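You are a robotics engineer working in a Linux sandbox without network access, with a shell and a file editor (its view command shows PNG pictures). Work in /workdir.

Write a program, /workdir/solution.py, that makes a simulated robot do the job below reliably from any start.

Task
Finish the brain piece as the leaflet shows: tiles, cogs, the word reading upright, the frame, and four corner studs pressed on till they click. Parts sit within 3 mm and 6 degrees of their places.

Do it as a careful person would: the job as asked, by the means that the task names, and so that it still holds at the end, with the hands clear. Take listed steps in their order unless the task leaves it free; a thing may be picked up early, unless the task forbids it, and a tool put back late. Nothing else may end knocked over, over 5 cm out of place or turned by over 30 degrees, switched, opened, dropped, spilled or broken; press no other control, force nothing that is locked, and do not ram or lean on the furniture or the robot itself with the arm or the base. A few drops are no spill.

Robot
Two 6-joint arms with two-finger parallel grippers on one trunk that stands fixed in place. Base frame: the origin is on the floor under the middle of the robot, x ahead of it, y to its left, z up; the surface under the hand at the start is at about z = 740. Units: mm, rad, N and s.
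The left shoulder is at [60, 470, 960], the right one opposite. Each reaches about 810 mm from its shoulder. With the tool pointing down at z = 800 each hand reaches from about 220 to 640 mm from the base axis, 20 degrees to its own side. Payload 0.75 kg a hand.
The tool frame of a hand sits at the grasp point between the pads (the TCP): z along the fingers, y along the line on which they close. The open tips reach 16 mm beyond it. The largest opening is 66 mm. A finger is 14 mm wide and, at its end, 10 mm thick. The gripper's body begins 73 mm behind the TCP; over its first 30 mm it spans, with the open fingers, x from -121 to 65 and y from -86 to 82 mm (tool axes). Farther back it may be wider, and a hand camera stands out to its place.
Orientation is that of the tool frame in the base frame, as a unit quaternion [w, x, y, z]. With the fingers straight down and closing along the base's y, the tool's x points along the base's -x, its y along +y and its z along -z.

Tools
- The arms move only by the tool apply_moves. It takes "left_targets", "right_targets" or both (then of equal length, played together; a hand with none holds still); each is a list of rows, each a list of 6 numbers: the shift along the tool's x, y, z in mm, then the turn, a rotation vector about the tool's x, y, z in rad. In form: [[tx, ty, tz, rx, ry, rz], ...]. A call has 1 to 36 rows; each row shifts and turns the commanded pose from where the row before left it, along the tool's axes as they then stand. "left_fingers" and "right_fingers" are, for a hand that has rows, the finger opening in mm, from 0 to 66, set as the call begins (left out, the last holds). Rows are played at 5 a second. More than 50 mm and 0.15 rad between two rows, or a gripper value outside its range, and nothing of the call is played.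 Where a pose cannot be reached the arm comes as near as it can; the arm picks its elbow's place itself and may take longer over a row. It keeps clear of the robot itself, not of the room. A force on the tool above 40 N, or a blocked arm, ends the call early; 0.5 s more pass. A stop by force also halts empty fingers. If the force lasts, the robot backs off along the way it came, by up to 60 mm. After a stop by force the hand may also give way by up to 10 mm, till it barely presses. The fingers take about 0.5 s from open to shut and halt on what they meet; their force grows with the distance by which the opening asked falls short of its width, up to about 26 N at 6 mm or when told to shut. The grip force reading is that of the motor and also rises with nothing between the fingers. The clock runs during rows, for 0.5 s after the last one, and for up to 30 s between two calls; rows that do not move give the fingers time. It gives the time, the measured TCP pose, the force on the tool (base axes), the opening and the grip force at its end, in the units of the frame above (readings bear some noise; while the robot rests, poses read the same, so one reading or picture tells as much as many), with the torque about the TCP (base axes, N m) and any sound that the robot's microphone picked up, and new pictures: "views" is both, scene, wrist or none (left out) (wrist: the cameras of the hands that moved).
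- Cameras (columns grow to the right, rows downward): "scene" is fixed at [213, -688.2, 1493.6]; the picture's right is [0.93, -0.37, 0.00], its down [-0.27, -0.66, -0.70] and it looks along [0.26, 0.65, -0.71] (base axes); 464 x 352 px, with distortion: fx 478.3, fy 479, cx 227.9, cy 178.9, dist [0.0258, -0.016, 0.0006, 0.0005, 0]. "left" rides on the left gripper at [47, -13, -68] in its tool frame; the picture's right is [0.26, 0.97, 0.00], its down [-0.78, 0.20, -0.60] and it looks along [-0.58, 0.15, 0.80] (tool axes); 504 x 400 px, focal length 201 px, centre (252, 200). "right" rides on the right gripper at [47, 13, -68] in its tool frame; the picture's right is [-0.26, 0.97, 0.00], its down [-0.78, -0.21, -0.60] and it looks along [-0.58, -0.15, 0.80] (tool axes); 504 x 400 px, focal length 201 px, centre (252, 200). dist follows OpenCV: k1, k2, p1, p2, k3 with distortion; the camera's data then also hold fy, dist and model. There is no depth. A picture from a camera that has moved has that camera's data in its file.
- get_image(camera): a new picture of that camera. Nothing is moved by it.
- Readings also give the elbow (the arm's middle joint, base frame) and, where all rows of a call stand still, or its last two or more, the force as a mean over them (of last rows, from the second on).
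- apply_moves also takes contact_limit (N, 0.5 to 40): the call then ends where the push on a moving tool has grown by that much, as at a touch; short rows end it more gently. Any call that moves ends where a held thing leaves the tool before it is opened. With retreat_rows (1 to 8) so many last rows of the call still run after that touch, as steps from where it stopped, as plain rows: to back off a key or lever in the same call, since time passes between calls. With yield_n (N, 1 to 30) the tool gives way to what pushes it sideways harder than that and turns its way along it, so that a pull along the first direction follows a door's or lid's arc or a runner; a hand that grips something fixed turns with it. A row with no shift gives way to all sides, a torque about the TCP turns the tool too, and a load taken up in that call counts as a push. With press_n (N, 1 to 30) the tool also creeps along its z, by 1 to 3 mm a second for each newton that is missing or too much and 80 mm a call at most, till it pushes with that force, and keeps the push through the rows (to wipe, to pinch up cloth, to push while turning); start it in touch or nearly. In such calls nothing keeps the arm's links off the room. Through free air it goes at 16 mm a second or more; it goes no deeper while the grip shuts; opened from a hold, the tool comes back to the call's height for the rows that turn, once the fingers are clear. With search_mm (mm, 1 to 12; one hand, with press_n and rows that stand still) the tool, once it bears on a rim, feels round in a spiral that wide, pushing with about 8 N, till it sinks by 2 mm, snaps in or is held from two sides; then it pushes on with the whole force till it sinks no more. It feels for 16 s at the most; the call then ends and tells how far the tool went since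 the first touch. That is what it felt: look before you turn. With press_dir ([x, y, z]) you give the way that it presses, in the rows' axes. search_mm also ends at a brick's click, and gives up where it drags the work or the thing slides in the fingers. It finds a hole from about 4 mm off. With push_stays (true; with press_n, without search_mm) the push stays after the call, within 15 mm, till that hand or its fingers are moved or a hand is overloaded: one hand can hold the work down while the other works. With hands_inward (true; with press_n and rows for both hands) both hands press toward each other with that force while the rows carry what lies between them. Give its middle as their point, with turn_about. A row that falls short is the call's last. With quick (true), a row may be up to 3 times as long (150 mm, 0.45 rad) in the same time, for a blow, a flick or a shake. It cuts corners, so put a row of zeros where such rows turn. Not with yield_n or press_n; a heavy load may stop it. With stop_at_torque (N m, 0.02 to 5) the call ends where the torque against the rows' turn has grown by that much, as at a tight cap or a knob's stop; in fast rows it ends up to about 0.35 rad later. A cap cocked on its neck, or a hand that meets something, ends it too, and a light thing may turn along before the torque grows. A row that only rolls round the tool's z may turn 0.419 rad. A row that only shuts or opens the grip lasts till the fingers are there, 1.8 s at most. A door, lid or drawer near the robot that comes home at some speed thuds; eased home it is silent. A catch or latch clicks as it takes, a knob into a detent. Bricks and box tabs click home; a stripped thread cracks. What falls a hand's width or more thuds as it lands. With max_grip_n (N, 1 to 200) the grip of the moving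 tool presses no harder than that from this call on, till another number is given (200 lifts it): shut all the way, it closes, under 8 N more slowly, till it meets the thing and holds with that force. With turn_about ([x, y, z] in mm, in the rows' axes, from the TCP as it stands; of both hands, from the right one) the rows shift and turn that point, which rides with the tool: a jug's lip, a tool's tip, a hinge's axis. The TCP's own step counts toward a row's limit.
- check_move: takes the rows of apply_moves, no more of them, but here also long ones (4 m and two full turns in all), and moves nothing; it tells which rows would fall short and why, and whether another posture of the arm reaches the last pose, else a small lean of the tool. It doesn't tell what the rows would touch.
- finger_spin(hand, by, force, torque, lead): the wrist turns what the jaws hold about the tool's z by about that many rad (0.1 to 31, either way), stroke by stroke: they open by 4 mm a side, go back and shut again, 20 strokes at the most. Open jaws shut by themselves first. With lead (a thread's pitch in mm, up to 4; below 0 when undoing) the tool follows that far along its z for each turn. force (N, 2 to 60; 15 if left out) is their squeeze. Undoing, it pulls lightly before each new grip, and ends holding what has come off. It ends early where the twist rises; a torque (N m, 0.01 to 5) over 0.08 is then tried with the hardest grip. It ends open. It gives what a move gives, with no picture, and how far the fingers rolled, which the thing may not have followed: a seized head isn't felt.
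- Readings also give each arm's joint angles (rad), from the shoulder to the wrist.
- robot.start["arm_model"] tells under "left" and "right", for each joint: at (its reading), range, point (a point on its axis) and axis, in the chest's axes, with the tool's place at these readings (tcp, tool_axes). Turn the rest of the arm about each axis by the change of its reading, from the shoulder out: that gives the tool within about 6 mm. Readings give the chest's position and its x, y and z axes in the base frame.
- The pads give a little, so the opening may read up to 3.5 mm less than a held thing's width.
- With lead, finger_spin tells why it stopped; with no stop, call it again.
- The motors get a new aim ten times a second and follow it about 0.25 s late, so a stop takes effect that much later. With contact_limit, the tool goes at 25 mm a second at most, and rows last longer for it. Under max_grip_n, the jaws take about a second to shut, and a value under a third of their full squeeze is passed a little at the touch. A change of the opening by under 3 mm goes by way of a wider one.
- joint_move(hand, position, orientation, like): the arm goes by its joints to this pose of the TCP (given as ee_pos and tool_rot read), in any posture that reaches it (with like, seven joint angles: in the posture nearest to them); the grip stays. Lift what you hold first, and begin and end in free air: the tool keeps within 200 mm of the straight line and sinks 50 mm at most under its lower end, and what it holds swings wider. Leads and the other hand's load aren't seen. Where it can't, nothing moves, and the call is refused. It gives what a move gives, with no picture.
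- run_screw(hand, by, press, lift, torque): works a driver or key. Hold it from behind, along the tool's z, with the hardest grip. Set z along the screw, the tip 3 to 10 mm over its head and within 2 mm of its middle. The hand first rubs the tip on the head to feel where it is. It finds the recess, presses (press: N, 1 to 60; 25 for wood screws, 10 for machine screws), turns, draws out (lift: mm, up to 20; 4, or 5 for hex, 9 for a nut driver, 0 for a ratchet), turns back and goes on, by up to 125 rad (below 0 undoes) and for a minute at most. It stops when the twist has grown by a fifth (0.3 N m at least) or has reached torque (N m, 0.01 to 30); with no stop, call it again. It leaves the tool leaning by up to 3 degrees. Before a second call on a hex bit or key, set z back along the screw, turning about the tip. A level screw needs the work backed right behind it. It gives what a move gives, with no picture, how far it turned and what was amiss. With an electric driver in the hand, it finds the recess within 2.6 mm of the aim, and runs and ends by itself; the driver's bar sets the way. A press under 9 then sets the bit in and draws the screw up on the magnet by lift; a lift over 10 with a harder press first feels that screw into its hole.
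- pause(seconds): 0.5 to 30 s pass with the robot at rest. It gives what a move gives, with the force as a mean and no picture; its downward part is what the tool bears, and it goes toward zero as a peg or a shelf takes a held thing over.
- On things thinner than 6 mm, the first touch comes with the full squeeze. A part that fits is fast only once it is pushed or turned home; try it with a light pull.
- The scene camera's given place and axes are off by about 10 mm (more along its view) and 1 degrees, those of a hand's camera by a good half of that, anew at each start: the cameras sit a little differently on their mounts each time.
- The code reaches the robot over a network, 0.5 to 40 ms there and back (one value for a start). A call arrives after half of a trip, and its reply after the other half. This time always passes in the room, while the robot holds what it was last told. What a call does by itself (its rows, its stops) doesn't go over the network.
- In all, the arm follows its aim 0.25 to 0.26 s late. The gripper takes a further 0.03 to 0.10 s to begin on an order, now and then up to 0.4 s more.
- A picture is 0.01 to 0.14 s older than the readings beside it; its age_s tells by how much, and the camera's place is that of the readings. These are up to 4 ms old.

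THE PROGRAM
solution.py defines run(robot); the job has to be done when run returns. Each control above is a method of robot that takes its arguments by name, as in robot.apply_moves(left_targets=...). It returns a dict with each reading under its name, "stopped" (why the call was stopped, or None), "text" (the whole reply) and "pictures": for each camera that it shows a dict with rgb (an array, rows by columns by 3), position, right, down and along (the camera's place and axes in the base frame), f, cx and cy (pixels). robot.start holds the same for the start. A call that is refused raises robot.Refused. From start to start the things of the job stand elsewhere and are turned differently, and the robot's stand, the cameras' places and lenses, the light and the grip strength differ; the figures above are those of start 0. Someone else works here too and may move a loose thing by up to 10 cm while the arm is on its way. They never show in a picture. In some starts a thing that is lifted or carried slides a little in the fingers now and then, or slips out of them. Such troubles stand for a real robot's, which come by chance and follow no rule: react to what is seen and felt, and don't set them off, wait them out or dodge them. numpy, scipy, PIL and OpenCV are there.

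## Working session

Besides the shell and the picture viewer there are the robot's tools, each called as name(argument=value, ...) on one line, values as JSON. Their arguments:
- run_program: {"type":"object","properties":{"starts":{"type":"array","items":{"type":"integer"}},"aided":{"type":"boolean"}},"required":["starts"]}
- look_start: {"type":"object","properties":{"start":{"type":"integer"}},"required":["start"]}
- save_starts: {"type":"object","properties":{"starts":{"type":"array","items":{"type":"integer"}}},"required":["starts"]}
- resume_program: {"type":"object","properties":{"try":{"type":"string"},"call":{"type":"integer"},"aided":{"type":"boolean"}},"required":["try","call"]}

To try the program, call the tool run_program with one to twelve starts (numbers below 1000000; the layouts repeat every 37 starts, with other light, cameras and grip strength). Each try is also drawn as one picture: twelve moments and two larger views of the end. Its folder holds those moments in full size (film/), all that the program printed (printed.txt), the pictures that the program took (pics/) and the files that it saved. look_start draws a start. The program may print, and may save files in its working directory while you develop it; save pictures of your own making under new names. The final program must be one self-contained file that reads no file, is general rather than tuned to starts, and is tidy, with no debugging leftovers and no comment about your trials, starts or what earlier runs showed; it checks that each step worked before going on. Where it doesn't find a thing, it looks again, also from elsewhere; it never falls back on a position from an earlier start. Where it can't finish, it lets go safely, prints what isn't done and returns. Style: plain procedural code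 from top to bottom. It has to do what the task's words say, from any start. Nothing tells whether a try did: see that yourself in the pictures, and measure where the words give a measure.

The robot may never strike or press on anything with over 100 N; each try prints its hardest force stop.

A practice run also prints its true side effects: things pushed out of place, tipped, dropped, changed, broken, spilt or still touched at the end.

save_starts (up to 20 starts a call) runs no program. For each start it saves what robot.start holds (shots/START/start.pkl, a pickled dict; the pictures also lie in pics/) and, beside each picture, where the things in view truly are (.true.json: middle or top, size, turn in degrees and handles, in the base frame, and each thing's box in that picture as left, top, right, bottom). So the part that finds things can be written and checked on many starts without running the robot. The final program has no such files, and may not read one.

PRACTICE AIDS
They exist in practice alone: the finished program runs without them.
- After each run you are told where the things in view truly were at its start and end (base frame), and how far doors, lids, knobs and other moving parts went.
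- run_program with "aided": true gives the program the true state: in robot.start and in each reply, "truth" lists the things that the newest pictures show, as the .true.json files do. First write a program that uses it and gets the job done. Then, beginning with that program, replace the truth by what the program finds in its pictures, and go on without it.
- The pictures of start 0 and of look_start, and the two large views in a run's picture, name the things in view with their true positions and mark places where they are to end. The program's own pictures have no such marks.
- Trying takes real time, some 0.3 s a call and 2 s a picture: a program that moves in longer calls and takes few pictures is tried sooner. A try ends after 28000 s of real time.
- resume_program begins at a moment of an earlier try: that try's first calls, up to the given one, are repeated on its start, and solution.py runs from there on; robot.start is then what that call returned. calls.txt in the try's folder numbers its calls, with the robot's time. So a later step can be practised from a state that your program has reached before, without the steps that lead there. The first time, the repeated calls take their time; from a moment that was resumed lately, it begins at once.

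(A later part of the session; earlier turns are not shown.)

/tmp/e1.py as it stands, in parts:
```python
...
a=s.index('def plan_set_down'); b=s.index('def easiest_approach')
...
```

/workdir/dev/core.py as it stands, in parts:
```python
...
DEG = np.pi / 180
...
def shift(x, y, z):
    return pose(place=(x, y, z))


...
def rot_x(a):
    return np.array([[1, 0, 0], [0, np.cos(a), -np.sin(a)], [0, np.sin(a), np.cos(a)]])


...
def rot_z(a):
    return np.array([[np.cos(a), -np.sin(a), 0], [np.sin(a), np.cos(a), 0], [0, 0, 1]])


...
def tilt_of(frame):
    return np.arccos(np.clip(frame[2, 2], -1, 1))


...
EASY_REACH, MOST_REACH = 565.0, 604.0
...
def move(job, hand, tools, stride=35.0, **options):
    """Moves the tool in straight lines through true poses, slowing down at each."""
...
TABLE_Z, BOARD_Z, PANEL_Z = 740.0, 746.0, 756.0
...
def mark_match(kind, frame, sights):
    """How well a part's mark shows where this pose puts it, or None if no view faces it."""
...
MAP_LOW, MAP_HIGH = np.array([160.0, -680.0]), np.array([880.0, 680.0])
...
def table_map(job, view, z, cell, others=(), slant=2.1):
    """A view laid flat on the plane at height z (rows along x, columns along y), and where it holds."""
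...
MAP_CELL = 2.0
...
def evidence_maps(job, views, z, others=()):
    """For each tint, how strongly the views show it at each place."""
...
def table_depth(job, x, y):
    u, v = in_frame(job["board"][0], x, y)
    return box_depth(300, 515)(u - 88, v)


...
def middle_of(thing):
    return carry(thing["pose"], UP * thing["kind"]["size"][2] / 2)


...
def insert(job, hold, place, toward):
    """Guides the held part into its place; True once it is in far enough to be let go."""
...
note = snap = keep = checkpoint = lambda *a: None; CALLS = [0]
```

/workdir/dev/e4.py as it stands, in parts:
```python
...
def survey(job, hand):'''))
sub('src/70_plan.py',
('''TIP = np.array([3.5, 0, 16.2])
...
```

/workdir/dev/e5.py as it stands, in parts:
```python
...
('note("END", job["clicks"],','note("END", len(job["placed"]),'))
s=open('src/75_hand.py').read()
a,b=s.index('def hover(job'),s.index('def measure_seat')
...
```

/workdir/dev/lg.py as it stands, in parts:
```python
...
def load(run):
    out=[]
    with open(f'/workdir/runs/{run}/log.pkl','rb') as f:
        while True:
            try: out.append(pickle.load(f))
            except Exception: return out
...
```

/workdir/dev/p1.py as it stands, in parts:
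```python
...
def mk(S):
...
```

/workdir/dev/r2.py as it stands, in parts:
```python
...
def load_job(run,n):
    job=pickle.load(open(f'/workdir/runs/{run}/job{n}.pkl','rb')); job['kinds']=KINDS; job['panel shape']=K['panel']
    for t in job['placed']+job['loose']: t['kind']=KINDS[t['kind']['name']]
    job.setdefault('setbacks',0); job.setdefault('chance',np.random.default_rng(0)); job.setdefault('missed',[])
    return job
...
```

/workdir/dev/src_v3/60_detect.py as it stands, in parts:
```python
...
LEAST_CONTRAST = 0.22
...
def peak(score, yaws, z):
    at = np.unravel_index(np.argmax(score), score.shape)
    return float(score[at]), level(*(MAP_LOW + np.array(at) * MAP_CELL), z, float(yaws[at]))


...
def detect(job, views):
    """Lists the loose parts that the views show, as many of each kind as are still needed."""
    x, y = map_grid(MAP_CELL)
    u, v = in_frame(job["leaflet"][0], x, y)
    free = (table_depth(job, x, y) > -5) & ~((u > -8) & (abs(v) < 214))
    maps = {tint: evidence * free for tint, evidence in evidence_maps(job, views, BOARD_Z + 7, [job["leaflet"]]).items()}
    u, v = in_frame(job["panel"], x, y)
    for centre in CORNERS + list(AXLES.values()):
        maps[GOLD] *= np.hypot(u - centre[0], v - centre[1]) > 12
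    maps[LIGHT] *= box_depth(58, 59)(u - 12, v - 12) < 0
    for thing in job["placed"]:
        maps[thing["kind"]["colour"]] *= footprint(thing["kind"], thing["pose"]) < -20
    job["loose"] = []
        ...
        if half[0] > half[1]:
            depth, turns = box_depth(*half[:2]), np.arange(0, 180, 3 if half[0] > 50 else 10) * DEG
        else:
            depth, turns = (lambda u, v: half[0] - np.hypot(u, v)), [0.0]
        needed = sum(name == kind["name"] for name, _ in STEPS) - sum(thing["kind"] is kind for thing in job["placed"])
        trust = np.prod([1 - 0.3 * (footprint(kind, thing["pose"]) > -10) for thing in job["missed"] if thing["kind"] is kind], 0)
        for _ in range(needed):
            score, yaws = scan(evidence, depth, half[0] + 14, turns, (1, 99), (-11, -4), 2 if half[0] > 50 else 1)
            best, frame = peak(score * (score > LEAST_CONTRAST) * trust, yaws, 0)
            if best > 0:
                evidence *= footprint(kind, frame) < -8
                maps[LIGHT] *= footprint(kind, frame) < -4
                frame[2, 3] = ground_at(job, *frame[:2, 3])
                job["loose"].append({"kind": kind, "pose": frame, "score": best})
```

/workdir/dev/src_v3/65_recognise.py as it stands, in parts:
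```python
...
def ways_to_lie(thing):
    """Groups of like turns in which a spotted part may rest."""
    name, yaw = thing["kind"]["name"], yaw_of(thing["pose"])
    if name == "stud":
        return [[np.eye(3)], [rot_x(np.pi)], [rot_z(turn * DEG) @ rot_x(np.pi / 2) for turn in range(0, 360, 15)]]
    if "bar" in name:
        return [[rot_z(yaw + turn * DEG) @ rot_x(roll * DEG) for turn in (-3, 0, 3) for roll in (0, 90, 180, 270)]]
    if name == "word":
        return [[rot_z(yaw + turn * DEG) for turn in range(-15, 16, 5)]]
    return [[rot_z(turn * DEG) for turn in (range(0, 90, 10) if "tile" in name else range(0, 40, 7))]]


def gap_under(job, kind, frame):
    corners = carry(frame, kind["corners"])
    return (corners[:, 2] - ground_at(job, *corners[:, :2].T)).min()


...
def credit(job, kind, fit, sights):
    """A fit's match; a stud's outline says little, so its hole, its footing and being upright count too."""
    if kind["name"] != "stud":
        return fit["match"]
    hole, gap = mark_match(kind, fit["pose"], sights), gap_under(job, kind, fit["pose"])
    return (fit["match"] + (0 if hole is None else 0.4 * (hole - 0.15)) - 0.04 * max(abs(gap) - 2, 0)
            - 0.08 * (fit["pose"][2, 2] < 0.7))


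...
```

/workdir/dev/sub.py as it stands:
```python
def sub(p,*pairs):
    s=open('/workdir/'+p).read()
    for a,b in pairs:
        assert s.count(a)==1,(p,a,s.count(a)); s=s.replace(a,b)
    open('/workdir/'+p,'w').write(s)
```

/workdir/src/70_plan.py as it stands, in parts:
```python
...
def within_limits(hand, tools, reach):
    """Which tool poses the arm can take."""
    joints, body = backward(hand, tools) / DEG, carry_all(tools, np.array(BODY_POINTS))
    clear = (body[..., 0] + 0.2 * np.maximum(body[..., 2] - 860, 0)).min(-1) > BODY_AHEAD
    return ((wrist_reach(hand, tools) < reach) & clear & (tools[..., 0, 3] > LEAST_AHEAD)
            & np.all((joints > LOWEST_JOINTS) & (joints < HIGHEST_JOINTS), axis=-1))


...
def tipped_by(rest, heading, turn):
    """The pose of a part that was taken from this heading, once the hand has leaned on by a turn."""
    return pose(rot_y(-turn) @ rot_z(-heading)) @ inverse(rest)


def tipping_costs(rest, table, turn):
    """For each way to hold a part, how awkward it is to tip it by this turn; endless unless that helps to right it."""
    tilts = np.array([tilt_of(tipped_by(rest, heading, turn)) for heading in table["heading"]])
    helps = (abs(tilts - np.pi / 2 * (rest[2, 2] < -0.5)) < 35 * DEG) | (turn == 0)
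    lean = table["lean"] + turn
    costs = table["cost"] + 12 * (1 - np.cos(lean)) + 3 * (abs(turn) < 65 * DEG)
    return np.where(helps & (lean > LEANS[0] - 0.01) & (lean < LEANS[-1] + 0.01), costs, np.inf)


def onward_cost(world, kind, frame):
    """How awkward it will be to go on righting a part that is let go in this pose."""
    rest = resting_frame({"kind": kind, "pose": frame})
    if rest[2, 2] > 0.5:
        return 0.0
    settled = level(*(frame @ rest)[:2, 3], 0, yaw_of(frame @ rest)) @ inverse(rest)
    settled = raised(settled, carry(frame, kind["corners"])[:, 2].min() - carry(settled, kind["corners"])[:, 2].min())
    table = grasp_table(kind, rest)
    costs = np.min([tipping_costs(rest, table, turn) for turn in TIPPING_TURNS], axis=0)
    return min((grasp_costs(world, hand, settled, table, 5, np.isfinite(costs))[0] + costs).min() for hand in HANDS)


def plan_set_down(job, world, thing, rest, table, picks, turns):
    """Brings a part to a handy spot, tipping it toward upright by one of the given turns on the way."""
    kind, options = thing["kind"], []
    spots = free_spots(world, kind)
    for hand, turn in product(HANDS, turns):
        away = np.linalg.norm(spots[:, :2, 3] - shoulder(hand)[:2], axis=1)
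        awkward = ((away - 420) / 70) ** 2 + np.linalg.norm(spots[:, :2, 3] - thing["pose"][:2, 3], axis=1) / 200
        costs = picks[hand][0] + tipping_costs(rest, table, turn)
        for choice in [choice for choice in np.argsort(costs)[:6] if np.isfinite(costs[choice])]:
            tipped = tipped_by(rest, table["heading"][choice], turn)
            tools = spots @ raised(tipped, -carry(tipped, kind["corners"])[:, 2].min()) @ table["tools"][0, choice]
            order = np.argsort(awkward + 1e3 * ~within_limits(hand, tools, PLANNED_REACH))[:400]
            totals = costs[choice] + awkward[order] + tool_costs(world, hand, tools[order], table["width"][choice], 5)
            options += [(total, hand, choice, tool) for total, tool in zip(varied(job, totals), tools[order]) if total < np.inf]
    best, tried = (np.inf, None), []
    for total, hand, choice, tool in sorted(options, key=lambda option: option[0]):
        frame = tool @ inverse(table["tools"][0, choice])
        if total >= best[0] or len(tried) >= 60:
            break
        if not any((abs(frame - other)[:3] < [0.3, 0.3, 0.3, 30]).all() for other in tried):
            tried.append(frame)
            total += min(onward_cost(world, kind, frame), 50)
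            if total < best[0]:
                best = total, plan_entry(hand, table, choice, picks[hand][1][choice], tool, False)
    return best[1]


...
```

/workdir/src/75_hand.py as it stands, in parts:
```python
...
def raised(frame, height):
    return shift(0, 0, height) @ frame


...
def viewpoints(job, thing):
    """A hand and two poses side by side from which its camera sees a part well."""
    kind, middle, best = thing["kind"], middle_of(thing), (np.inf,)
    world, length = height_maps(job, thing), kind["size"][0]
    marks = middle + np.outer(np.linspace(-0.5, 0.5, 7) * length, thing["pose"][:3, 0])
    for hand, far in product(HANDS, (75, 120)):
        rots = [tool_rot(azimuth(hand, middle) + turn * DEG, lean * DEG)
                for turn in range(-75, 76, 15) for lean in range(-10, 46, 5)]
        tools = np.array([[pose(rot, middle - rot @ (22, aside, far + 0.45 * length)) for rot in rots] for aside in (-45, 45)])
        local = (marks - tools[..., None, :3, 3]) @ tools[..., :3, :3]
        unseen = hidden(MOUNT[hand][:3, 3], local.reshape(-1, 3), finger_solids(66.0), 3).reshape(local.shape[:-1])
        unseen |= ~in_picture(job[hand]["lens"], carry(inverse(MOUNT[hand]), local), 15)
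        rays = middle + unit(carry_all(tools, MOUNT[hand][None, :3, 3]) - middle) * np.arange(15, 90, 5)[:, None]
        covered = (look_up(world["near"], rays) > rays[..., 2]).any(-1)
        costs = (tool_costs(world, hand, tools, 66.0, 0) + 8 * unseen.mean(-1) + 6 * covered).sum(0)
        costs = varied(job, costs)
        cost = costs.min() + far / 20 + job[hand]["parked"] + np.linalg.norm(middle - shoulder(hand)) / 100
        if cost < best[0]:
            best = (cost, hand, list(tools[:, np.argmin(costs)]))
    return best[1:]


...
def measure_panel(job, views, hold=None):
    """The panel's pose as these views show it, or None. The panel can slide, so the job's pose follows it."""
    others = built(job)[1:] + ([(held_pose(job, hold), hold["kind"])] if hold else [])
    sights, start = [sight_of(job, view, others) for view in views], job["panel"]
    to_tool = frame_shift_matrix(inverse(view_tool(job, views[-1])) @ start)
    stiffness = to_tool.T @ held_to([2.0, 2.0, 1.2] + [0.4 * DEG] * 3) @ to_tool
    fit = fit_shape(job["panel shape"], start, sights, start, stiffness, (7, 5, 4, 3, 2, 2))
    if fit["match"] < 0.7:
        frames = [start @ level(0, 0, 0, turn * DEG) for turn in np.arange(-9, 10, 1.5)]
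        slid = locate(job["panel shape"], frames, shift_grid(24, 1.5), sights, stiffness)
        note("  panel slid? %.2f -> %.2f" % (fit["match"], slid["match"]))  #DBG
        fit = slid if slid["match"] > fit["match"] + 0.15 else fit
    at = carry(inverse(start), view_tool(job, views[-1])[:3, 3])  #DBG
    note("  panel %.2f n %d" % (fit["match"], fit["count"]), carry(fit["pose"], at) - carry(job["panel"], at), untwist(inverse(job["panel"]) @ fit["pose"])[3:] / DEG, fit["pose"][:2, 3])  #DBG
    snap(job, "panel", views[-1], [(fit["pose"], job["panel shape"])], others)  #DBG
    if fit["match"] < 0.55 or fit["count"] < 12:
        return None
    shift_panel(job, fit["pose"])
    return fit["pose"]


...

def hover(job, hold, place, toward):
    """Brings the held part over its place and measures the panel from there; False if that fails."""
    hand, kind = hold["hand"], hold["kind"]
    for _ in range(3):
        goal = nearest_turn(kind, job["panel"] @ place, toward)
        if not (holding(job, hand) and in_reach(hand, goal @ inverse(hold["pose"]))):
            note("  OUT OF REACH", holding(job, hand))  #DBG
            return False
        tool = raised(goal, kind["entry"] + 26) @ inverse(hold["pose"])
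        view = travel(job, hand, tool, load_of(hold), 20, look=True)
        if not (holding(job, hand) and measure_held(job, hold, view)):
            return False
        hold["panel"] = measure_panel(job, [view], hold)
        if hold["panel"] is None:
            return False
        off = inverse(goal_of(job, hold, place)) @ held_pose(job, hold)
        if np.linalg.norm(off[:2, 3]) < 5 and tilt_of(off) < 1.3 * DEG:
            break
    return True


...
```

```bash
cd /workdir; grep SURVEY runs/019_start22/notes.txt | grep -o "('word'[^)]*)"; grep 'inspect word' runs/019_start22/notes.txt | cut -c1-120; sed -n 1,99p src/60_detect.py; python dev/sn.py 019_start22 177 217 inspect 150 1 6
```

```text
('word', '0.87', 410, -484)
('word', '0.85', 464, -484)
('word', '0.76', 504, -484)
('word', '0.68', 440, 208)
177|316|458   inspect word False 0.44 [ 414.05 -474.28  744.18] tilt 100 yaw -0 False
197|377|519   inspect word False 0.37 [ 476.2  -474.43  745.1 ] tilt 90 yaw -0 False
217|439|597   inspect word False 0.35 [ 499.85 -474.88  748.19] tilt 90 yaw -1 False
237|500|669   inspect word True 0.84 [437.97 206.27 753.45] tilt 0 yaw -175 False
# ---------------------------------------------------------------- finding things

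MAP_CELL = 2.0
LEAST_CONTRAST = 0.22


def in_frame(frame, x, y):
    """Places on the map in a level frame's own axes."""
    x, y = x - frame[0, 3], y - frame[1, 3]
    return x * frame[0, 0] + y * frame[1, 0], x * frame[0, 1] + y * frame[1, 1]


def balance_colours(job, hand, views):
    """Scales a camera's colours so that the board round the panel is gray."""
    u, v = in_frame(job["panel"], *map_grid(4.0))
    around = (np.maximum(abs(u), abs(v)) > 115) & (np.hypot(u, v) < 190)
    colours = np.vstack([flat[valid & around] for flat, valid in (table_map(job, view, BOARD_Z, 4.0) for view in views)])
    blueness = colours[:, 2] / (colours[:, 0] + 1)
    job[hand]["balance"] *= 130 / np.median(colours[blueness > np.median(blueness)], axis=0)
    for view in views:
        view["rgb"] = view["raw"] * job[hand]["balance"]


def evidence_maps(job, views, z, others=()):
    """For each tint, how strongly the views show it at each place."""
    x, y = map_grid(MAP_CELL)
    maps = {tint: np.zeros((x.size, y.size), np.float32) for tint in (RED, TEAL, GOLD, GRAY, LIGHT, DARK)}
    weights = np.zeros((x.size, y.size), np.float32)
    for view in views:
        flat, valid = table_map(job, view, z, MAP_CELL, others)
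        if not valid.any():
            continue
        eye = view_camera(job, view)[:3, 3]
        weight = (100 * (eye[2] - z) / ((x - eye[0]) ** 2 + (y - eye[1]) ** 2 + (eye[2] - z) ** 2))[valid] ** 4
        colours = flat[valid]
        shade = np.clip(colours.mean(1), 1, 255)
        usual = np.full(valid.shape, np.median(shade), np.uint8)
        usual[valid] = shade
        shown = {tint: likeness(colours, tint) for tint in (RED, TEAL, GOLD, GRAY)}
        shown[LIGHT] = ramp(shade / np.maximum(cv2.medianBlur(usual, 41)[valid], 80), 1.03, 1.35) * shown[GRAY]
        shown[DARK] = 1 - ramp(colours.min(1), 60, 190)
        for tint in maps:
            maps[tint][valid] += weight * shown[tint]
        weights[valid] += weight
    return {tint: maps[tint] / (weights + 1e-12) for tint in maps}


def scan(evidence, depth, reach, yaws, inside, outside, coarse=1):
    """The best contrast between the inside of a figure and its surround at each place, and its yaw.

    depth(u, v) tells how far a point lies inside the figure; inside and outside are ranges of it.
    """
    count = int(reach / MAP_CELL / coarse)
    x, y = np.meshgrid(*[np.arange(-count, count + 1) * MAP_CELL * coarse] * 2, indexing="ij")
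    small = cv2.resize(evidence, None, fx=1 / coarse, fy=1 / coarse, interpolation=cv2.INTER_AREA)
    best, best_yaw = np.full(small.shape, -1, np.float32), np.zeros(small.shape, np.float32)
    for yaw in yaws:
        deep = depth(*in_frame(level(0, 0, 0, yaw), x, y))
        inner, outer = ((deep >= low) & (deep < high) for low, high in (inside, outside))
        score = cv2.filter2D(small, -1, np.float32(inner / inner.sum() - outer / outer.sum()),
                             borderType=cv2.BORDER_CONSTANT)
        best_yaw[score > best] = yaw
        best = np.maximum(best, score)
    return (cv2.resize(best, evidence.shape[::-1], interpolation=cv2.INTER_CUBIC),
            cv2.resize(best_yaw, evidence.shape[::-1], interpolation=cv2.INTER_NEAREST))


def box_depth(half_u, half_v):
    return lambda u, v: np.minimum(half_u - abs(u), half_v - abs(v))


def peak(score, yaws, z):
    at = np.unravel_index(np.argmax(score), score.shape)
    return float(score[at]), level(*(MAP_LOW + np.array(at) * MAP_CELL), z, float(yaws[at]))


def find_furniture(job, views):
    """Finds the board and the leaflet's stand; False if either isn't seen."""
    maps = evidence_maps(job, views, TABLE_Z + 3)
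    score, yaws = scan(maps[GRAY], box_depth(160, 390), 440, np.arange(-12, 12.1, 0.5) * DEG, (0, 12), (-12, 0))
    board_score, board = peak(score, yaws, TABLE_Z)
    score, yaws = scan(1 - maps[DARK], lambda u, v: np.where(u < 30, np.minimum(u, 210 - abs(v)), 99), 240,
                       np.arange(-20, 20.1, 1) * DEG, (0, 20), (-12, 0))
    u, v = in_frame(board, *map_grid(MAP_CELL))
    leaflet_score, leaflet = peak(score * (u > 140) * (abs(v) < 300), yaws, TABLE_Z)
    stand = [[x, y, z] for y in (-212.0, 212.0) for x, z in ((-5, 0), (-5, 6), (128, 268), (200, 268), (200, 0))]
    job["board"] = board, shape([], [box_corners((-160, -390, -5), (160, 390, BOARD_Z - TABLE_Z))])
    job["leaflet"] = leaflet, shape([], [np.array(stand)])
    return board_score > 0.3 and leaflet_score > 0.15


def board_depth(job, x, y):
    return box_depth(160, 390)(*in_frame(job["board"][0], x, y))


def table_depth(job, x, y):
    u, v = in_frame(job["board"][0], x, y)
    return box_depth(300, 515)(u - 88, v)

6
```

View /workdir/dev/a.png

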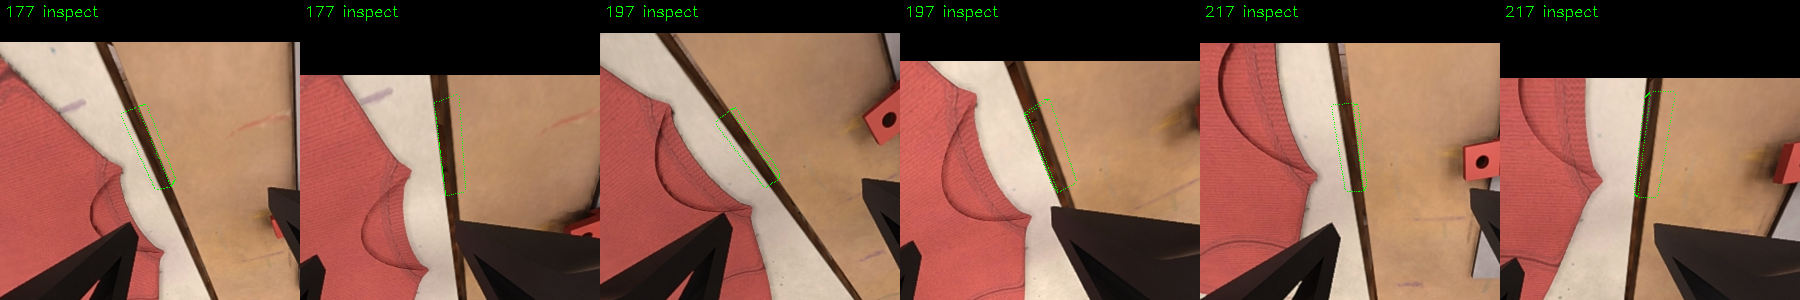

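```bash
cd /workdir; cat > /tmp/td.py <<'E'
import sys; sys.path.insert(0,'dev'); sys.argv=sys.argv[:1]
from p1 import *
v=[]
for S in range(37):
    job=mk(S)
    for t in job['loose']:
        m=middle_of(t); v.append((round(float(table_depth(job,m[0],m[1]))),S,t['kind']['name'],m[:2].round().tolist()))
for x in sorted(v)[:14]: print(x)
E
python /tmp/td.py; cat dev/r2.py | head -30; ls dev
```

```text
(13, 15, 'teal tile', [343.0, 2.0])
(14, 32, 'small cog', [294.0, -128.0])
(15, 9, 'stud', [295.0, -218.0])
(15, 26, 'teal tile', [295.0, -157.0])
(15, 34, 'stud', [295.0, -301.0])
(17, 7, 'red tile', [297.0, -257.0])
(18, 3, 'stud', [298.0, 69.0])
(19, 2, 'red tile', [299.0, -137.0])
(19, 5, 'small cog', [299.0, -51.0])
(19, 6, 'stud', [299.0, -20.0])
(20, 17, 'small cog', [250.0, 36.0])
(20, 18, 'red tile', [296.0, -267.0])
(20, 24, 'stud', [300.0, -62.0])
(20, 25, 'teal tile', [300.0, 12.0])
"""r2.py names runs... : redo recognise on saved inspections"""
import sys,pickle,glob,re,time; sys.path.insert(0,'/workdir/dev'); from sn import *
T=pickle.load(open('/workdir/dev/truth0.pkl','rb'))
NAME={'red flower tile':'red tile','teal flower tile':'teal tile','small cog':'small cog','large cog':'large cog','word block':'word','teal frame bar':'teal bar','red frame bar':'red bar','corner stud':'stud'}
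def load_job(run,n):
    job=pickle.load(open(f'/workdir/runs/{run}/job{n}.pkl','rb')); job['kinds']=KINDS; job['panel shape']=K['panel']
    for t in job['placed']+job['loose']: t['kind']=KINDS[t['kind']['name']]
    job.setdefault('setbacks',0); job.setdefault('chance',np.random.default_rng(0)); job.setdefault('missed',[])
    return job
KINDS=part_kinds()
def steps(run):
    return [(int(l.split('|')[0]),int(l.split()[2])) for l in open(f'/workdir/runs/{run}/notes.txt') if ' STEP ' in l]
def cases(run,names):
    S=int(run.split('start')[1]); st=steps(run); sn=[s for s in snaps(run) if s['tag']=='inspect']; seen=set()
    for a,b in zip(sn[::2],sn[1::2]):
        f,kind=a['items'][0]
        if names!='all' and not any(n in kind['name'] for n in names.split(',')): continue
        n=[k for c,k in st if c<a['call']][-1]; job=load_job(run,n); job['panel']=a['panel']
        mid=carry(f,UP*kind['size'][2]/2); p=[x for x in T[S%37] if 'panel' in x['name']][0]
        off=load_job(run,st[0][1])['panel'][:2,3]-p['centre'][:2]
        near=[(i,t) for i,t in enumerate(T[S%37]) if NAME.get(t['name'])==kind['name'] and np.linalg.norm(t['centre'][:2]+off-mid[:2])<8 and i not in seen]
        truth=near[0][1] if near else None
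        if near: seen.add(near[0][0])
        rng=np.random.default_rng(a['call']); xy=mid[:2]+rng.uniform(-4,4,2)
        thing={'kind':KINDS[kind['name']],'pose':level(*xy,float(ground_at(job,*xy)),yaw_of(f)+0.03)}
        yield a['call'],job,thing,[a['view'],b['view']],truth,f
if __name__=='__main__':
    ims=[];lab=[]
    for run in sys.argv[2:]:
        for call,job,thing,views,truth,old in cases(run,sys.argv[1]):
G.pkl
__pycache__
a.png
an1.py
an2.py
an3.py
an4.py
b.png
b1.py
b2.py
ba.py
base.py
body.pkl
build.sh
c.png
c1.py
c2.py
c3.py
c4.py
c5.py
core.py
cover.py
d1.py
e1.py
e2.py
e3.py
e4.py
e5.py
final.py
fing.py
fing2.py
j10.py
j11.py
j12.py
j13.py
j14.py
j15.py
j16.py
j2.py
j3.py
j4.py
j5.py
j6.py
j7.py
j8.py
j9.py
jl.py
k1.py
k2.py
k3.py
k4.py
k4a.txt
k4b.txt
k5.py
k6.py
k6.txt
k7.py
kin.py
lay0.png
lay1.png
lg.py
lines.pkl
m_scene0.png
m_scene1.png
m_scene2.png
mem.txt
mont.py
only.py
oor.py
p1.py
p1a.txt
p1b.txt
p2.py
p3.py
panelfit.py
plot.py
plotlay.py
r1.py
r2.py
rect0.py
res.py
show.py
sn.py
src_v1
src_v2
src_v3
st1.py
st2.py
sub.py
t1.py
t2.py
t3.py
t30.py
tracked.pkl
tracked2.pkl
trk0.py
truth0.pkl
truth_tab.py
truth_tab.txt
v_left.png
v_right.png
v_scene.png
wrap.py
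x1.py
x2.py
x3.py
x4.py
x5.py
x6.py
x7.py
x8.py
zoom.py
zstat.py
```

```bash
cd /workdir; cat dev/d1.py | head -30; cat src/55_survey.py; cat src/50_calib.py | sed -n 1,135p
```

```text
import sys,pickle,time; sys.path.insert(0,'dev'); from c2 import *
NAME={'red flower tile':'red tile','teal flower tile':'teal tile','small cog':'small cog','large cog':'large cog','word block':'word','teal frame bar':'teal bar','red frame bar':'red bar','corner stud':'stud'}
def report(job,found,S):
    used=set(); line=[]
    for t in T[S%37]:
        if t['name'] not in NAME: continue
        c=tpose(t,job,S)[:2,3]; cand=[(np.linalg.norm(f['pose'][:2,3]-c),i) for i,f in enumerate(found) if f['kind']['name']==NAME[t['name']]]
        d,i=min(cand) if cand else (999,0)
        if d<14: used.add(i); line.append('%s %.2f/%.0f'%(NAME[t['name']][:6],found[i]['score'],d))
        else: line.append('MISSED %s %s'%(t['name'],c.round()))
    print(S,' '.join(line)); print('   false:',[(f['kind']['name'],round(f['score'],2),f['pose'][:2,3].tolist()) for i,f in enumerate(found) if i not in used])
if __name__=='__main__':
  ims=[]
  for run,job,SV,out in load():
    job['kinds']=part_kinds(); job.update(placed=[],mistaken=[],maps={}); t=time.time()
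    for h in HANDS: balance_colours(job,h,SV[h])
    V=SV['left']+SV['right']; ok=find_furniture(job,V); t1=time.time(); remember(job,V,2.1); t2=time.time(); detect(job)
    print(ok,job['board'][0][:2,3],job['leaflet'][0][:2,3],np.round([t1-t,t2-t1,time.time()-t2],1))
    report(job,job['loose'],int(run.split('start')[1]))
# ---------------------------------------------------------------- the first look round

# Poses of the left hand as x, y, z, heading and lean (degrees); the right hand mirrors them.
REST = (310, 400, 980, 0, 0)
SURVEY = [(310, 330, 950, 10, -8), (330, 170, 950, -35, -5), (400, 30, 940, -75, 8), (400, 70, 900, -5, 5),
          (470, 60, 950, -5, 22), (520, 230, 960, -25, 14), (480, 400, 950, 25, 8)]


def mirrored(hand, x, y, z, heading, lean):
    return pose(tool_rot(heading * SIDE[hand] * DEG, lean * DEG), (x, y * SIDE[hand], z))


def start_job(robot):
    job = {"robot": robot, "panel shape": panel_shape(), "kinds": part_kinds(),
           "placed": [], "loose": [], "missed": [], "clicked": False, "surveys": 0, "setbacks": 0,
           "chance": np.random.default_rng(0)}
    for hand in HANDS:
        job[hand] = {"errors": np.zeros(len(ARM_SPREAD)), "aim": read_pose(robot.start, hand), "drag": 2.7,
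                     "astray": False, "parked": True,
                     "band": DEAD_BAND.copy(), "balance": np.ones(3, np.float32), "keys": []}
    take_readings(job, robot.start)
    return job


def learn_arm(job, hand, views):
    """Calibrates an arm on those of its views that show the panel."""
    for view in views:
        if "panel" not in job:
            score, start = spot_panel(job, view, np.arange(0, 360, 7.5) * DEG)
        elif len(job[hand]["keys"]) < 3:
            score, start = spot_panel(job, view, yaw_of(job["panel"]) + np.arange(-9, 10, 3) * DEG)
        else:
            score, start = 1.0, job["panel"]
        fit = track_panel(job, view, start, 15, (10, 8, 6, 4, 3, 2, 2))
        if score > 0.45 and fit["match"] > 0.7 and fit["count"] > 150:
            job.setdefault("panel", start)
            add_key(job, view, fit)
            calibrate(job)


def panel_views(job, hand):
    """Views of the panel from three sides, as far as the arm reaches."""
    middle, views = job["panel"][:3, 3], []
    for turn in (-40, 0, 40):
        rots = [tool_rot(azimuth(hand, middle) + turn * DEG, lean * DEG) for lean in range(5, 36, 5)]
        tools = np.array([pose(rot, middle - 170 * rot[:, 2]) for rot in rots])
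        for tool in tools[within_limits(hand, tools, EASY_REACH)][:1]:
            views.append(move(job, hand, [tool], rest=3, look=True))
    move(job, hand, [mirrored(hand, *REST)])
    return views


def survey(job, hand):
    """Views of one half of the table; each new survey takes them from somewhat different places."""
    other = np.array([0, 0, 0, 0, 0]) if job["surveys"] == 0 else np.array([-12, 0, -8, 0, 2]) + np.array(
        [15, 25, 8, 14, 0]) * np.cos(job["surveys"] * np.array([1.1, 2.3, 0.7, 2.9, 0]))
    views = [move(job, hand, [mirrored(hand, *(station + other))], rest=3, opening=66, look=True) for station in SURVEY]
    move(job, hand, [mirrored(hand, *REST)])
    return views
# ---------------------------------------------------------------- maps of the table

MAP_LOW, MAP_HIGH = np.array([160.0, -680.0]), np.array([880.0, 680.0])


def map_grid(cell):
    return np.meshgrid(*(np.arange(low, high, cell) for low, high in zip(MAP_LOW, MAP_HIGH)), indexing="ij", sparse=True)


def table_map(job, view, z, cell, others=(), slant=2.1):
    """A view laid flat on the plane at height z (rows along x, columns along y), and where it holds."""
    _, camera, blocks, _ = sight_of(job, view, others)
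    rows, columns = view["rgb"].shape[:2]
    grid = np.dstack(np.meshgrid(np.arange(0, columns, 4), np.arange(0, rows, 4))) + 1.5
    rays = unit(np.dstack([(grid - view["centre"]) / view["f"], np.ones(grid.shape[:2])]).reshape(-1, 3))
    sinking = -rays @ camera[2, :3]
    ends = rays * (camera[2, 3] - z) / np.maximum(sinking, 0.1)[:, None]
    free = (sinking > 1 / slant) & ~hidden(np.zeros(3), ends, blocks, 2.5)
    free = cv2.resize(np.uint8(free.reshape(grid.shape[:2])), (columns, rows), interpolation=cv2.INTER_NEAREST)
    lens = np.array([[view["f"], 0, view["centre"][0]], [0, view["f"], view["centre"][1]], [0, 0, 1]])
    warp = lens @ (inverse(camera) @ [[0, cell, MAP_LOW[0]], [cell, 0, MAP_LOW[1]], [0, 0, z], [0, 0, 1]])[:3]
    x, y = map_grid(cell)
    flat, valid = (cv2.warpPerspective(picture, warp, (y.size, x.size), flags=cv2.WARP_INVERSE_MAP | way)
                   for picture, way in ((view["rgb"], cv2.INTER_LINEAR), (free, cv2.INTER_NEAREST)))
    return flat, (valid > 0) & (np.hypot(x - camera[0, 3], y - camera[1, 3]) < slant * (camera[2, 3] - z))


def match_pattern(flat, valid, cell, pattern, size, yaws):
    """Where a pattern (a function of u and v, 0 where it tells nothing) best fits a map."""
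    best = (-1.0, None)
    valid = valid.astype(np.float32)
    flat = flat.astype(np.float32) * valid
    x, y = np.meshgrid(*[np.arange(-size, size + 1) * cell] * 2, indexing="ij")
    for yaw in yaws:
        wanted = pattern(x * np.cos(yaw) + y * np.sin(yaw), y * np.cos(yaw) - x * np.sin(yaw)).astype(np.float32)
        used = (wanted != 0).astype(np.float32)
        count, sum_a, sum_aa, sum_b, sum_bb, sum_ab = (
            cv2.filter2D(a, -1, b, borderType=cv2.BORDER_CONSTANT) for a, b in (
                (valid, used), (flat, used), (flat * flat, used), (valid, wanted), (valid, wanted ** 2),
                (flat, wanted)))
        count = np.maximum(count, 1)
        spread = np.maximum(sum_aa - sum_a ** 2 / count, 0.02 * count) * np.maximum(sum_bb - sum_b ** 2 / count, 1)
        score = (sum_ab - sum_a * sum_b / count) / np.sqrt(spread) * np.sqrt(count / used.sum())
        at = np.unravel_index(np.argmax(score), score.shape)
        if score[at] > best[0]:
            best = (float(score[at]), (*(MAP_LOW + np.array(at) * cell), yaw))
    return best


def panel_pattern(u, v):
    out = np.where(np.maximum(abs(u), abs(v)) < 100, 0.3, np.where(np.maximum(abs(u), abs(v)) < 112, 1.1, 0))
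    out[(abs(u - 11.8) < 51) & (abs(v - 12) < 53)] = 1.7
    for centre in POCKETS.values():
        out[np.maximum(abs(u - centre[0]), abs(v - centre[1])) < 10] = 0.2
    for centre in AXLES.values():
        out[np.hypot(u - centre[0], v - centre[1]) < 7] = 1.2
    return out


def spot_panel(job, view, yaws):
    """A score and the panel's rough pose in one view."""
    flat, valid = table_map(job, view, PANEL_Z + 2, 4.0)
    score, (x, y, yaw) = match_pattern(np.log(flat.mean(2) + 25), valid, 4.0, panel_pattern, 40, yaws)
    return score, level(x, y, PANEL_Z, yaw)


# ---------------------------------------------------------------- calibration

def measure_fingers(job, hand, views):
    """Finds how the camera sits on the hand from the open fingers, which are dark in every view."""
    brightest = np.sort([view["raw"].mean(2) for view in views], axis=0)[-2].astype(np.float32)
    limit = cv2.threshold(brightest.astype(np.uint8), 0, 255, cv2.THRESH_OTSU)[0]
    outline_only = cv2.GaussianBlur(np.float32(200) * (brightest > 0.8 * limit), (0, 0), 1)
    to_camera = frame_shift_matrix(inverse(MOUNT[hand]))
    stiffness, fit = to_camera.T @ held_to(ARM_SPREAD[6:12]) @ to_camera, {"pose": np.eye(4)}
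    for gray, reaches in ((outline_only, (40, 40, 30, 20, 12, 8, 5)), (brightest, (3, 2, 2))):
        sight = (dict(views[0], rgb=np.dstack([gray] * 3)), MOUNT[hand], [], 0)
        fit = fit_shape(finger_shape(66.0), fit["pose"], [sight], np.eye(4), stiffness, reaches)
    if fit["match"] > 0.6:
        job[hand]["mount"] = inverse(fit["pose"]) @ MOUNT[hand]
        job[hand]["errors"][6:12] = untwist(inverse(MOUNT[hand]) @ job[hand]["mount"])
    return fit["match"] > 0.6


def calibration_misses(job, hand, errors, panel):
    """How badly an arm's errors and the panel's pose explain all that its camera has measured."""
    arm, mount = job[hand], camera_mount(hand, errors)
    misses = [untwist(mount @ inverse(arm["mount"])) / [0.4, 0.15, 0.4, 0.3 * DEG, 0.3 * DEG, 0.2 * DEG]]
    for joints, seen, root in arm["keys"]:
        misses.append(root @ untwist(mount @ seen @ inverse(panel) @ true_tool(hand, joints, errors)))
    return np.array(misses)


def calibrate(job, rounds=2):
    """Fits the errors of both arms and the panel's place to all key views."""
    size = len(ARM_SPREAD)
    scale = np.r_[ARM_SPREAD, ARM_SPREAD, 100, 100, 1]
    state = np.r_[job["left"]["errors"], job["right"]["errors"], job["panel"][:2, 3], yaw_of(job["panel"])]
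    for _ in range(rounds):
        normal = np.diag(np.r_[np.ones(2 * size), 0.01, 0.01, 0.01])
        pull = np.r_[-state[:-3] / scale[:-3], 0, 0, 0]
        for number, hand in enumerate(HANDS):
            if "mount" not in job[hand]:
                continue
            columns = np.r_[number * size:(number + 1) * size, 2 * size:2 * size + 3]
            tries = [state[columns] + nudge for nudge in np.vstack([0 * columns, np.diag(scale[columns] * 1e-4)])]
            misses = np.array([calibration_misses(job, hand, own[:-3], level(own[-3], own[-2], PANEL_Z, own[-1]))
                               for own in tries])
            weight = np.repeat(1 / np.sqrt(1 + (misses[0] ** 2).sum(1) / 20), 6)
            slopes = (misses[1:] - misses[0]).reshape(len(columns), -1) / 1e-4
            normal[np.ix_(columns, columns)] += (slopes * weight) @ slopes.T
            pull[columns] -= slopes @ (weight * misses[0].ravel())
        state = state + np.linalg.solve(normal, pull) * scale
    job["left"]["errors"], job["right"]["errors"] = state[:size], state[size:-3]
    job["panel"] = level(state[-3], state[-2], PANEL_Z, state[-1])


def track_panel(job, view, start, spread, reaches, others=()):
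    """The panel's pose as one view shows it; spread tells how far off the tool may be."""
    to_tool = frame_shift_matrix(inverse(view_tool(job, view)) @ start)
    stiffness = to_tool.T @ held_to([spread] * 3 + [spread * 0.2 * DEG] * 3) @ to_tool
    return fit_shape(job["panel shape"], start, [sight_of(job, view, others)], start, stiffness, reaches)


def add_key(job, view, fit):
    """Keeps a view of the panel for the calibration."""
    hand = view["hand"]
    seen = inverse(view_tool(job, view)) @ fit["pose"]
    to_panel = frame_shift_matrix(inverse(seen))
    information = to_panel.T @ fit["information"] @ to_panel + held_to([30] * 3 + [0.2] * 3)
    spread = np.linalg.inv(information) + np.diag(np.array([0.2] * 3 + [0.06 * DEG] * 3) ** 2)
    in_camera = inverse(view_camera(job, view)) @ fit["pose"]
    job[hand]["keys"].append((view["joints"], in_camera, np.linalg.cholesky(np.linalg.inv(spread)).T))
```

```bash
cd /workdir; cat > /tmp/e2.py <<'E'
import sys; sys.path.insert(0,'/workdir/dev')
from sub import sub
sub('src/60_detect.py',
 ('free = (table_depth(job, x, y) > -5) & ~((u > -8) & (abs(v) < 214))','free, on_table = ~((u > -8) & (abs(v) < 214)), table_depth(job, x, y) > 4'),
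 ('peak(score * (score > LEAST_CONTRAST) * trust, yaws, 0)','peak(score * (score > LEAST_CONTRAST) * on_table * trust, yaws, 0)'))
sub('src/65_recognise.py',
 ('''        return [[rot_z(yaw + turn * DEG) @ rot_x(roll * DEG) for turn in (-3, 0, 3) for roll in (0, 90, 180, 270)]]''',
  '''        return [[rot_z(yaw + turn * DEG) @ rot_x(roll * DEG) for turn in (-3, 0, 3) for roll in rolls]
                for rolls in ((0,), (90, 180, 270))]'''),
 ('''    """A fit's match; a stud's outline says little, so its hole, its footing and being upright count too."""
    if kind["name"] != "stud":
        return fit["match"]
    hole, gap = mark_match(kind, fit["pose"], sights), gap_under(job, kind, fit["pose"])
    return (fit["match"] + (0 if hole is None else 0.4 * (hole - 0.15)) - 0.04 * max(abs(gap) - 2, 0)
            - 0.08 * (fit["pose"][2, 2] < 0.7))
''','''    """A fit's match, less if it isn't upright; a stud's outline says little, so its hole and its footing count too."""
    match = fit["match"] - 0.08 * (fit["pose"][2, 2] < 0.7)
    if kind["name"] != "stud":
        return match
    hole, gap = mark_match(kind, fit["pose"], sights), gap_under(job, kind, fit["pose"])
    return match + (0 if hole is None else 0.4 * (hole - 0.15)) - 0.04 * max(abs(gap) - 2, 0)
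'''))
sub('src/70_plan.py',
 ('''def tipping_costs(rest, table, turn):''','''def tipping_costs(kind, rest, table, turn):'''),
 ('''    tilts = np.array([tilt_of(tipped_by(rest, heading, turn)) for heading in table["heading"]])
    helps = (abs(tilts - np.pi / 2 * (rest[2, 2] < -0.5)) < 35 * DEG) | (turn == 0)
''','''    ups = np.array([tipped_by(rest, heading, turn)[2, :3] for heading in table["heading"]])
    righted = ups[:, 2] > 0.8 if rest[2, 2] > -0.5 else abs(ups[:, 2]) < 0.6
    helps = (righted & (abs(ups) @ kind["size"] < 45)) | (turn == 0)
'''),
 ('[tipping_costs(rest, table, turn) for','[tipping_costs(kind, rest, table, turn) for'),
 ('+ tipping_costs(rest, table, turn)','+ tipping_costs(kind, rest, table, turn)'))
sub('src/75_hand.py',
 ('''np.outer(np.linspace(-0.5, 0.5, 7) * length, thing["pose"][:3, 0])''','''np.outer(np.array([-0.5, -0.44, -0.36, 0, 0.36, 0.44, 0.5]) * length, thing["pose"][:3, 0])'''),
 ('''    if fit["match"] < 0.7:
        frames = [start''','''    if fit["match"] < 0.7 and fit["count"] >= 12:
        frames = [start'''),
 ('''        hold["panel"] = measure_panel(job, [view], hold)
        if hold["panel"] is None:
            return False
''','''        hold["panel"] = measure_panel(job, [view], hold)
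        if hold["panel"] is None:
            hold["panel"] = peek(job, hold, tool)
        if hold["panel"] is None:
            return False
'''),
 ('''def hover(job, hold, place, toward):''','''def peek(job, hold, tool):
    """Measures the panel from beside a pose in which the held part hides it, and comes back."""
    hand, panel = hold["hand"], None
    for aside in (raised(tool @ shift(0, side * 40, 0), 15) for side in (-1, 1)):
        if panel is None and within_limits(hand, aside[None], MOST_REACH)[0]:
            panel = measure_panel(job, [move(job, hand, [aside], look=True)], hold)
            note("  PEEK", panel is not None)  #DBG
    move(job, hand, [raised(tool, 15), tool])
    return panel


def hover(job, hold, place, toward):'''))
E
python /tmp/e2.py; dev/build.sh; cat > dev/d2.py <<'E'
"""d2.py runs... : redo the first detection"""
import sys,pickle,glob,time; sys.path.insert(0,'/workdir/dev'); from r2 import *
for run in sys.argv[1:]:
    S=int(run.split('start')[1]); job=load_job(run,0); V=pickle.load(open(f'/workdir/runs/{run}/survey0.pkl','rb'))
    for v in V: v['rgb']=v['raw']*job[v['hand']]['balance']
    old=list(job['loose']); detect(job,V); p=[x for x in T[S%37] if 'panel' in x['name']][0]; off=job['panel'][:2,3]-p['centre'][:2]
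    out=[]
    for L in (old,job['loose']):
        miss=[]
        for t in T[S%37]:
            if t['name'] in NAME:
                d=min([np.linalg.norm(f['pose'][:2,3]-off-t['centre'][:2]) for f in L if f['kind']['name']==NAME[t['name']]],default=999)
                if d>15: miss.append((NAME[t['name']],t['centre'][:2],round(d)))
        out.append(miss)
    print(run,out,'%.2f'%min(f['score'] for f in job['loose']),flush=True)
E
python dev/d2.py $(ls runs | grep '^01[689]')
```

```text
Traceback (most recent call last):
  File "/workdir/dev/d2.py", line 6, in <module>
    old=list(job['loose']); detect(job,V); p=[x for x in T[S%37] if 'panel' in x['name']][0]; off=job['panel'][:2,3]-p['centre'][:2]
                            ~~~~~~^^^^^^^
  File "/workdir/dev/core.py", line 1155, in detect
    maps = {tint: evidence * free for tint, evidence in evidence_maps(job, views, BOARD_Z + 7, [job["leaflet"]]).items()}
                                                        ~~~~~~~~~~~~~^^^^^^^^^^^^^^^^^^^^^^^^^^^^^^^^^^^^^^^^^^^
  File "/workdir/dev/core.py", line 1049, in evidence_maps
    flat, valid = table_map(job, view, z, MAP_CELL, others)
                  ~~~~~~~~~^^^^^^^^^^^^^^^^^^^^^^^^^^^^^^^^
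  File "/workdir/dev/core.py", line 837, in table_map
    _, camera, blocks, _ = sight_of(job, view, others)
                           ~~~~~~~~^^^^^^^^^^^^^^^^^^^
  File "/workdir/dev/core.py", line 771, in sight_of
    camera = view_camera(job, view)
  File "/workdir/dev/core.py", line 624, in view_camera
    return view_tool(job, view) @ camera_mount(view["hand"], job[view["hand"]]["errors"])
           ~~~~~~~~~^^^^^^^^^^^
  File "/workdir/dev/core.py", line 620, in view_tool
    return view["correction"] @ true_tool(view["hand"], view["joints"], job[view["hand"]]["errors"])
           ~~~~^^^^^^^^^^^^^^
KeyError: 'correction'
```

```bash
cd /workdir; sed -i "s/for v in V: v\['rgb'\]=/for v in V: v.setdefault('correction',np.eye(4)); v['rgb']=/" dev/d2.py; python dev/d2.py $(ls runs | grep '^01[689]')
```

```text
016_start0 [[], []] 0.64
016_start15 [[], []] 0.61
016_start16 [[], []] 0.58
016_start19 [[], []] 0.69
016_start2 [[], []] 0.44
016_start24 [[('word', [608.0, -36.0], 125)], [('word', [608.0, -36.0], 125)]] 0.44
016_start28 [[], []] 0.46
016_start3 [[], []] 0.44
016_start30 [[], []] 0.44Traceback (most recent call last):
  File "/workdir/dev/d2.py", line 4, in <module>
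    S=int(run.split('start')[1]); job=load_job(run,0); V=pickle.load(open(f'/workdir/runs/{run}/survey0.pkl','rb'))
                                      ~~~~~~~~^^^^^^^
  File "/workdir/dev/r2.py", line 6, in load_job
    job=pickle.load(open(f'/workdir/runs/{run}/job{n}.pkl','rb')); job['kinds']=KINDS; job['panel shape']=K['panel']
                    ~~~~^^^^^^^^^^^^^^^^^^^^^^^^^^^^^^^^^^^^^^^^
FileNotFoundError: [Errno 2] No such file or directory: '/workdir/runs/016_start35/job0.pkl'
```

```bash
cd /workdir; python dev/d2.py 016_start7 016_start9 $(ls runs | grep '^01[89]') 2>&1 | tail -30; grep -c 'def peek' solution.py
```

```text
016_start7 [[], []] 0.34
016_start9 [[], []] 0.56
018_start10 [[], []] 0.42
018_start11 [[], []] 0.22
018_start13 [[], []] 0.62
018_start14 [[], []] 0.66
018_start17 [[], []] 0.55
018_start18 [[], []] 0.33
018_start20 [[], []] 0.65
018_start30 [[], []] 0.45
018_start35 [[], []] 0.52
018_start4 [[('word', [381.0, -133.0], 356)], []] 0.67
018_start6 [[], []] 0.41
018_start8 [[], []] 0.66
019_start17 [[], []] 0.59
019_start18 [[], []] 0.34
019_start21 [[], []] 0.52
019_start22 [[('word', [434.0, 208.0], 691)], []] 0.57
019_start23 [[], []] 0.61
019_start25 [[], []] 0.60
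019_start26 [[], []] 0.47
019_start27 [[], []] 0.69
019_start29 [[], []] 0.38
019_start30 [[], []] 0.47
019_start31 [[], []] 0.47
019_start32 [[], []] 0.63
1
```

```bash
cd /workdir; grep SURVEY runs/018_start11/notes.txt | cut -d'[' -f3 | cut -c1-420; grep 'inspect large\|inspect small' runs/018_start11/notes.txt | cut -c1-120; grep -h SURVEY runs/01[689]*/notes.txt | grep True | grep -o "('[a-z ]*', '0\.[0-4][0-9]'[^)]*)" | sort | tr '\n' ' '; grep -n "def likeness" -A22 src/*.py | cut -d- -f3- | cut -c1-150
```

```text
('teal bar', '0.90', 534, 232), ('teal bar', '0.87', 386, 352), ('red bar', '0.86', 554, -198), ('red bar', '0.82', 612, -202), ('word', '0.58', 602, 106), ('large cog', '0.22', 310, 260), ('small cog', '0.62', 714, -258), ('stud', '0.92', 340, -96), ('stud', '0.87', 420, 482), ('stud', '0.85', 462, 436), ('stud', '0.79', 316, -4), ('red tile', '0.72', 396, -252), ('teal tile', '0.86', 412, 214)]
('teal bar', '0.89', 534, 232), ('teal bar', '0.88', 386, 352), ('red bar', '0.87', 554, -198), ('red bar', '0.81', 612, -200), ('word', '0.59', 602, 106), ('small cog', '0.65', 712, -258), ('stud', '0.89', 462, 436), ('stud', '0.89', 420, 482), ('stud', '0.87', 340, -96), ('stud', '0.83', 316, -4), ('red tile', '0.82', 446, -314), ('teal tile', '0.84', 412, 214)]
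('teal bar', '0.92', 534, 232), ('teal bar', '0.87', 386, 352), ('red bar', '0.82', 554, -198), ('red bar', '0.75', 612, -200), ('word', '0.56', 604, 108), ('stud', '0.93', 340, -96), ('stud', '0.88', 462, 436), ('stud', '0.83', 420, 482), ('stud', '0.79', 314, -2)]
('teal bar', '0.88', 534, 232), ('teal bar', '0.87', 386, 352), ('red bar', '0.79', 554, -200), ('red bar', '0.76', 612, -200), ('word', '0.61', 604, 104), ('stud', '0.92', 340, -96), ('stud', '0.86', 420, 482), ('stud', '0.85', 462, 436), ('stud', '0.77', 316, -2)]
('teal bar', '0.91', 534, 232), ('teal bar', '0.86', 386, 352), ('red bar', '0.84', 554, -200), ('red bar', '0.77', 612, -200), ('word', '0.57', 602, 106), ('large cog', '0.28', 310, 260), ('stud', '0.91', 462, 436), ('stud', '0.88', 340, -96), ('stud', '0.83', 420, 482), ('stud', '0.83', 316, -2)]
135|298|380   inspect small cog True 0.91 [ 717.37 -259.29  744.96] tilt 0 yaw 21 False
223|505|585   inspect large cog True 0.87 [310.93 259.34 748.18] tilt 8 yaw 29 False
('large cog', '0.22', 310, 260) ('large cog', '0.44', 362, 234) ('red tile', '0.33', 298, -260) ('red tile', '0.34', 292, -252) ('red tile', '0.34', 296, -262) ('red tile', '0.38', 312, -214) ('red tile', '0.41', 308, 108) ('red tile', '0.42', 344, 60) ('red tile', '0.44', 296, -140) ('red tile', '0.44', 302, -246) ('red tile', '0.46', 306, 42) ('red tile', '0.47', 336, -322) ('red tile', '0.47', 466, -370) ('stud', '0.44', 254, 138) ('stud', '0.45', 252, 138) ('stud', '0.47', 252, 138) src/40_fit.py:48:def likeness(rgb, tint):
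    """How well colours match a tint, from 0 to 1."""
    red, green, blue = np.moveaxis(rgb + 6, -1, 0)
    if tint == RED:
        return ramp(1 - np.maximum(green, blue) / red, 0.30, 0.45)
    if tint == TEAL:
        return ramp(1 - red / np.minimum(green, blue), 0.10, 0.28)
    if tint == GOLD:
        return ramp(1 - blue / green, 0.38, 0.55) * ramp(green / red, 0.52, 0.66)
    return ramp(blue / red, 0.68, 0.85)


def visible_edges(view, model, frame, blocks, margin):
    """The samples of a shape that a camera sees; frame and blocks are given in the camera's frame."""
    eye = inverse(frame)[:3, 3]
    toward = eye - model["point"]
    front, behind = ((toward * model[name]).sum(1) > 0 for name in ("face", "other"))
    crease = front & behind & (model["face"] != model["other"]).any(1)
    index = np.flatnonzero((front != behind) | (front & behind & model["sharp"]))
    index = index[in_picture(view, carry(frame, model["point"][index]))]
    index = index[~hidden(eye, model["point"][index], model["solids"], -0.2)]
    points = carry(frame, model["point"][index])
    keep = ~hidden(np.zeros(3), points, blocks, margin)
```

```bash
cd /workdir; cat > dev/d3.py <<'E'
"""d3.py run x y tint: show survey views and evidence near a place"""
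import sys,pickle; sys.path.insert(0,'/workdir/dev'); from r2 import *
rows=[]
for spec in sys.argv[1:]:
    run,x,y,tint=spec.split(','); x,y=float(x),float(y); tint=globals()[tint]
    job=load_job(run,0); V=pickle.load(open(f'/workdir/runs/{run}/survey0.pkl','rb'))
    for v in V: v.setdefault('correction',np.eye(4)); v['rgb']=v['raw']*job[v['hand']]['balance']
    c=((np.array([x,y])-MAP_LOW)/MAP_CELL).astype(int); sl=(slice(max(c[0]-30,0),c[0]+30),slice(c[1]-30,c[1]+30)); ims=[]
    for v in V:
        flat,valid=table_map(job,v,BOARD_Z+7,MAP_CELL,[job['leaflet']])
        if valid[c[0],c[1]]: ims.append(np.uint8(np.clip(flat*valid[...,None],0,255))[sl]); print(run,v['hand'],flat[c[0]-2:c[0]+3,c[1]-2:c[1]+3].reshape(-1,3).mean(0).round(),flat[c[0],c[1]+7].round(),flat[c[0]+22,c[1]].round())
    ev=evidence_maps(job,V,BOARD_Z+7,[job['leaflet']])[tint][sl]; ims=[np.dstack([np.uint8(ev*255)]*3)]+ims[:5]
    ims+=[ims[0]*0]*(6-len(ims)); rows.append(np.hstack([cv2.resize(i,(240,240),interpolation=cv2.INTER_NEAREST) for i in ims]))
cv2.imwrite('/workdir/dev/a.png',np.vstack(rows)[...,::-1])
E
python dev/d3.py 018_start11,310,260,GOLD 018_start18,298,-260,RED 016_start24,608,-36,LIGHT; grep SURVEY runs/016_start24/notes.txt | grep -o "('word'[^)]*)"
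```

```text
018_start11 left [140. 137. 100.] [183. 190. 139.] [134. 130. 132.]
018_start11 left [132. 128.  74.] [183. 175.  88.] [130. 126. 129.]
018_start18 right [167. 119. 113.] [120.  95.  72.] [116. 116. 117.]
018_start18 right [156.  95.  91.] [96. 73. 50.] [126. 125. 125.]
016_start24 left [181. 178. 170.] [115. 110. 107.] [110.  90.  73.]
016_start24 left [171. 168. 159.] [95. 91. 88.] [27. 22. 20.]
016_start24 right [142. 141. 136.] [186. 186. 179.] [65. 60. 55.]
016_start24 right [157. 159. 156.] [194. 199. 204.] [95. 76. 56.]
016_start24 right [156. 158. 155.] [188. 193. 198.] [49. 39. 27.]
016_start24 right [158. 160. 157.] [132. 133. 132.] [90. 71. 51.]
('word', '0.77', 576, 84)
('word', '0.63', 616, -36)
```

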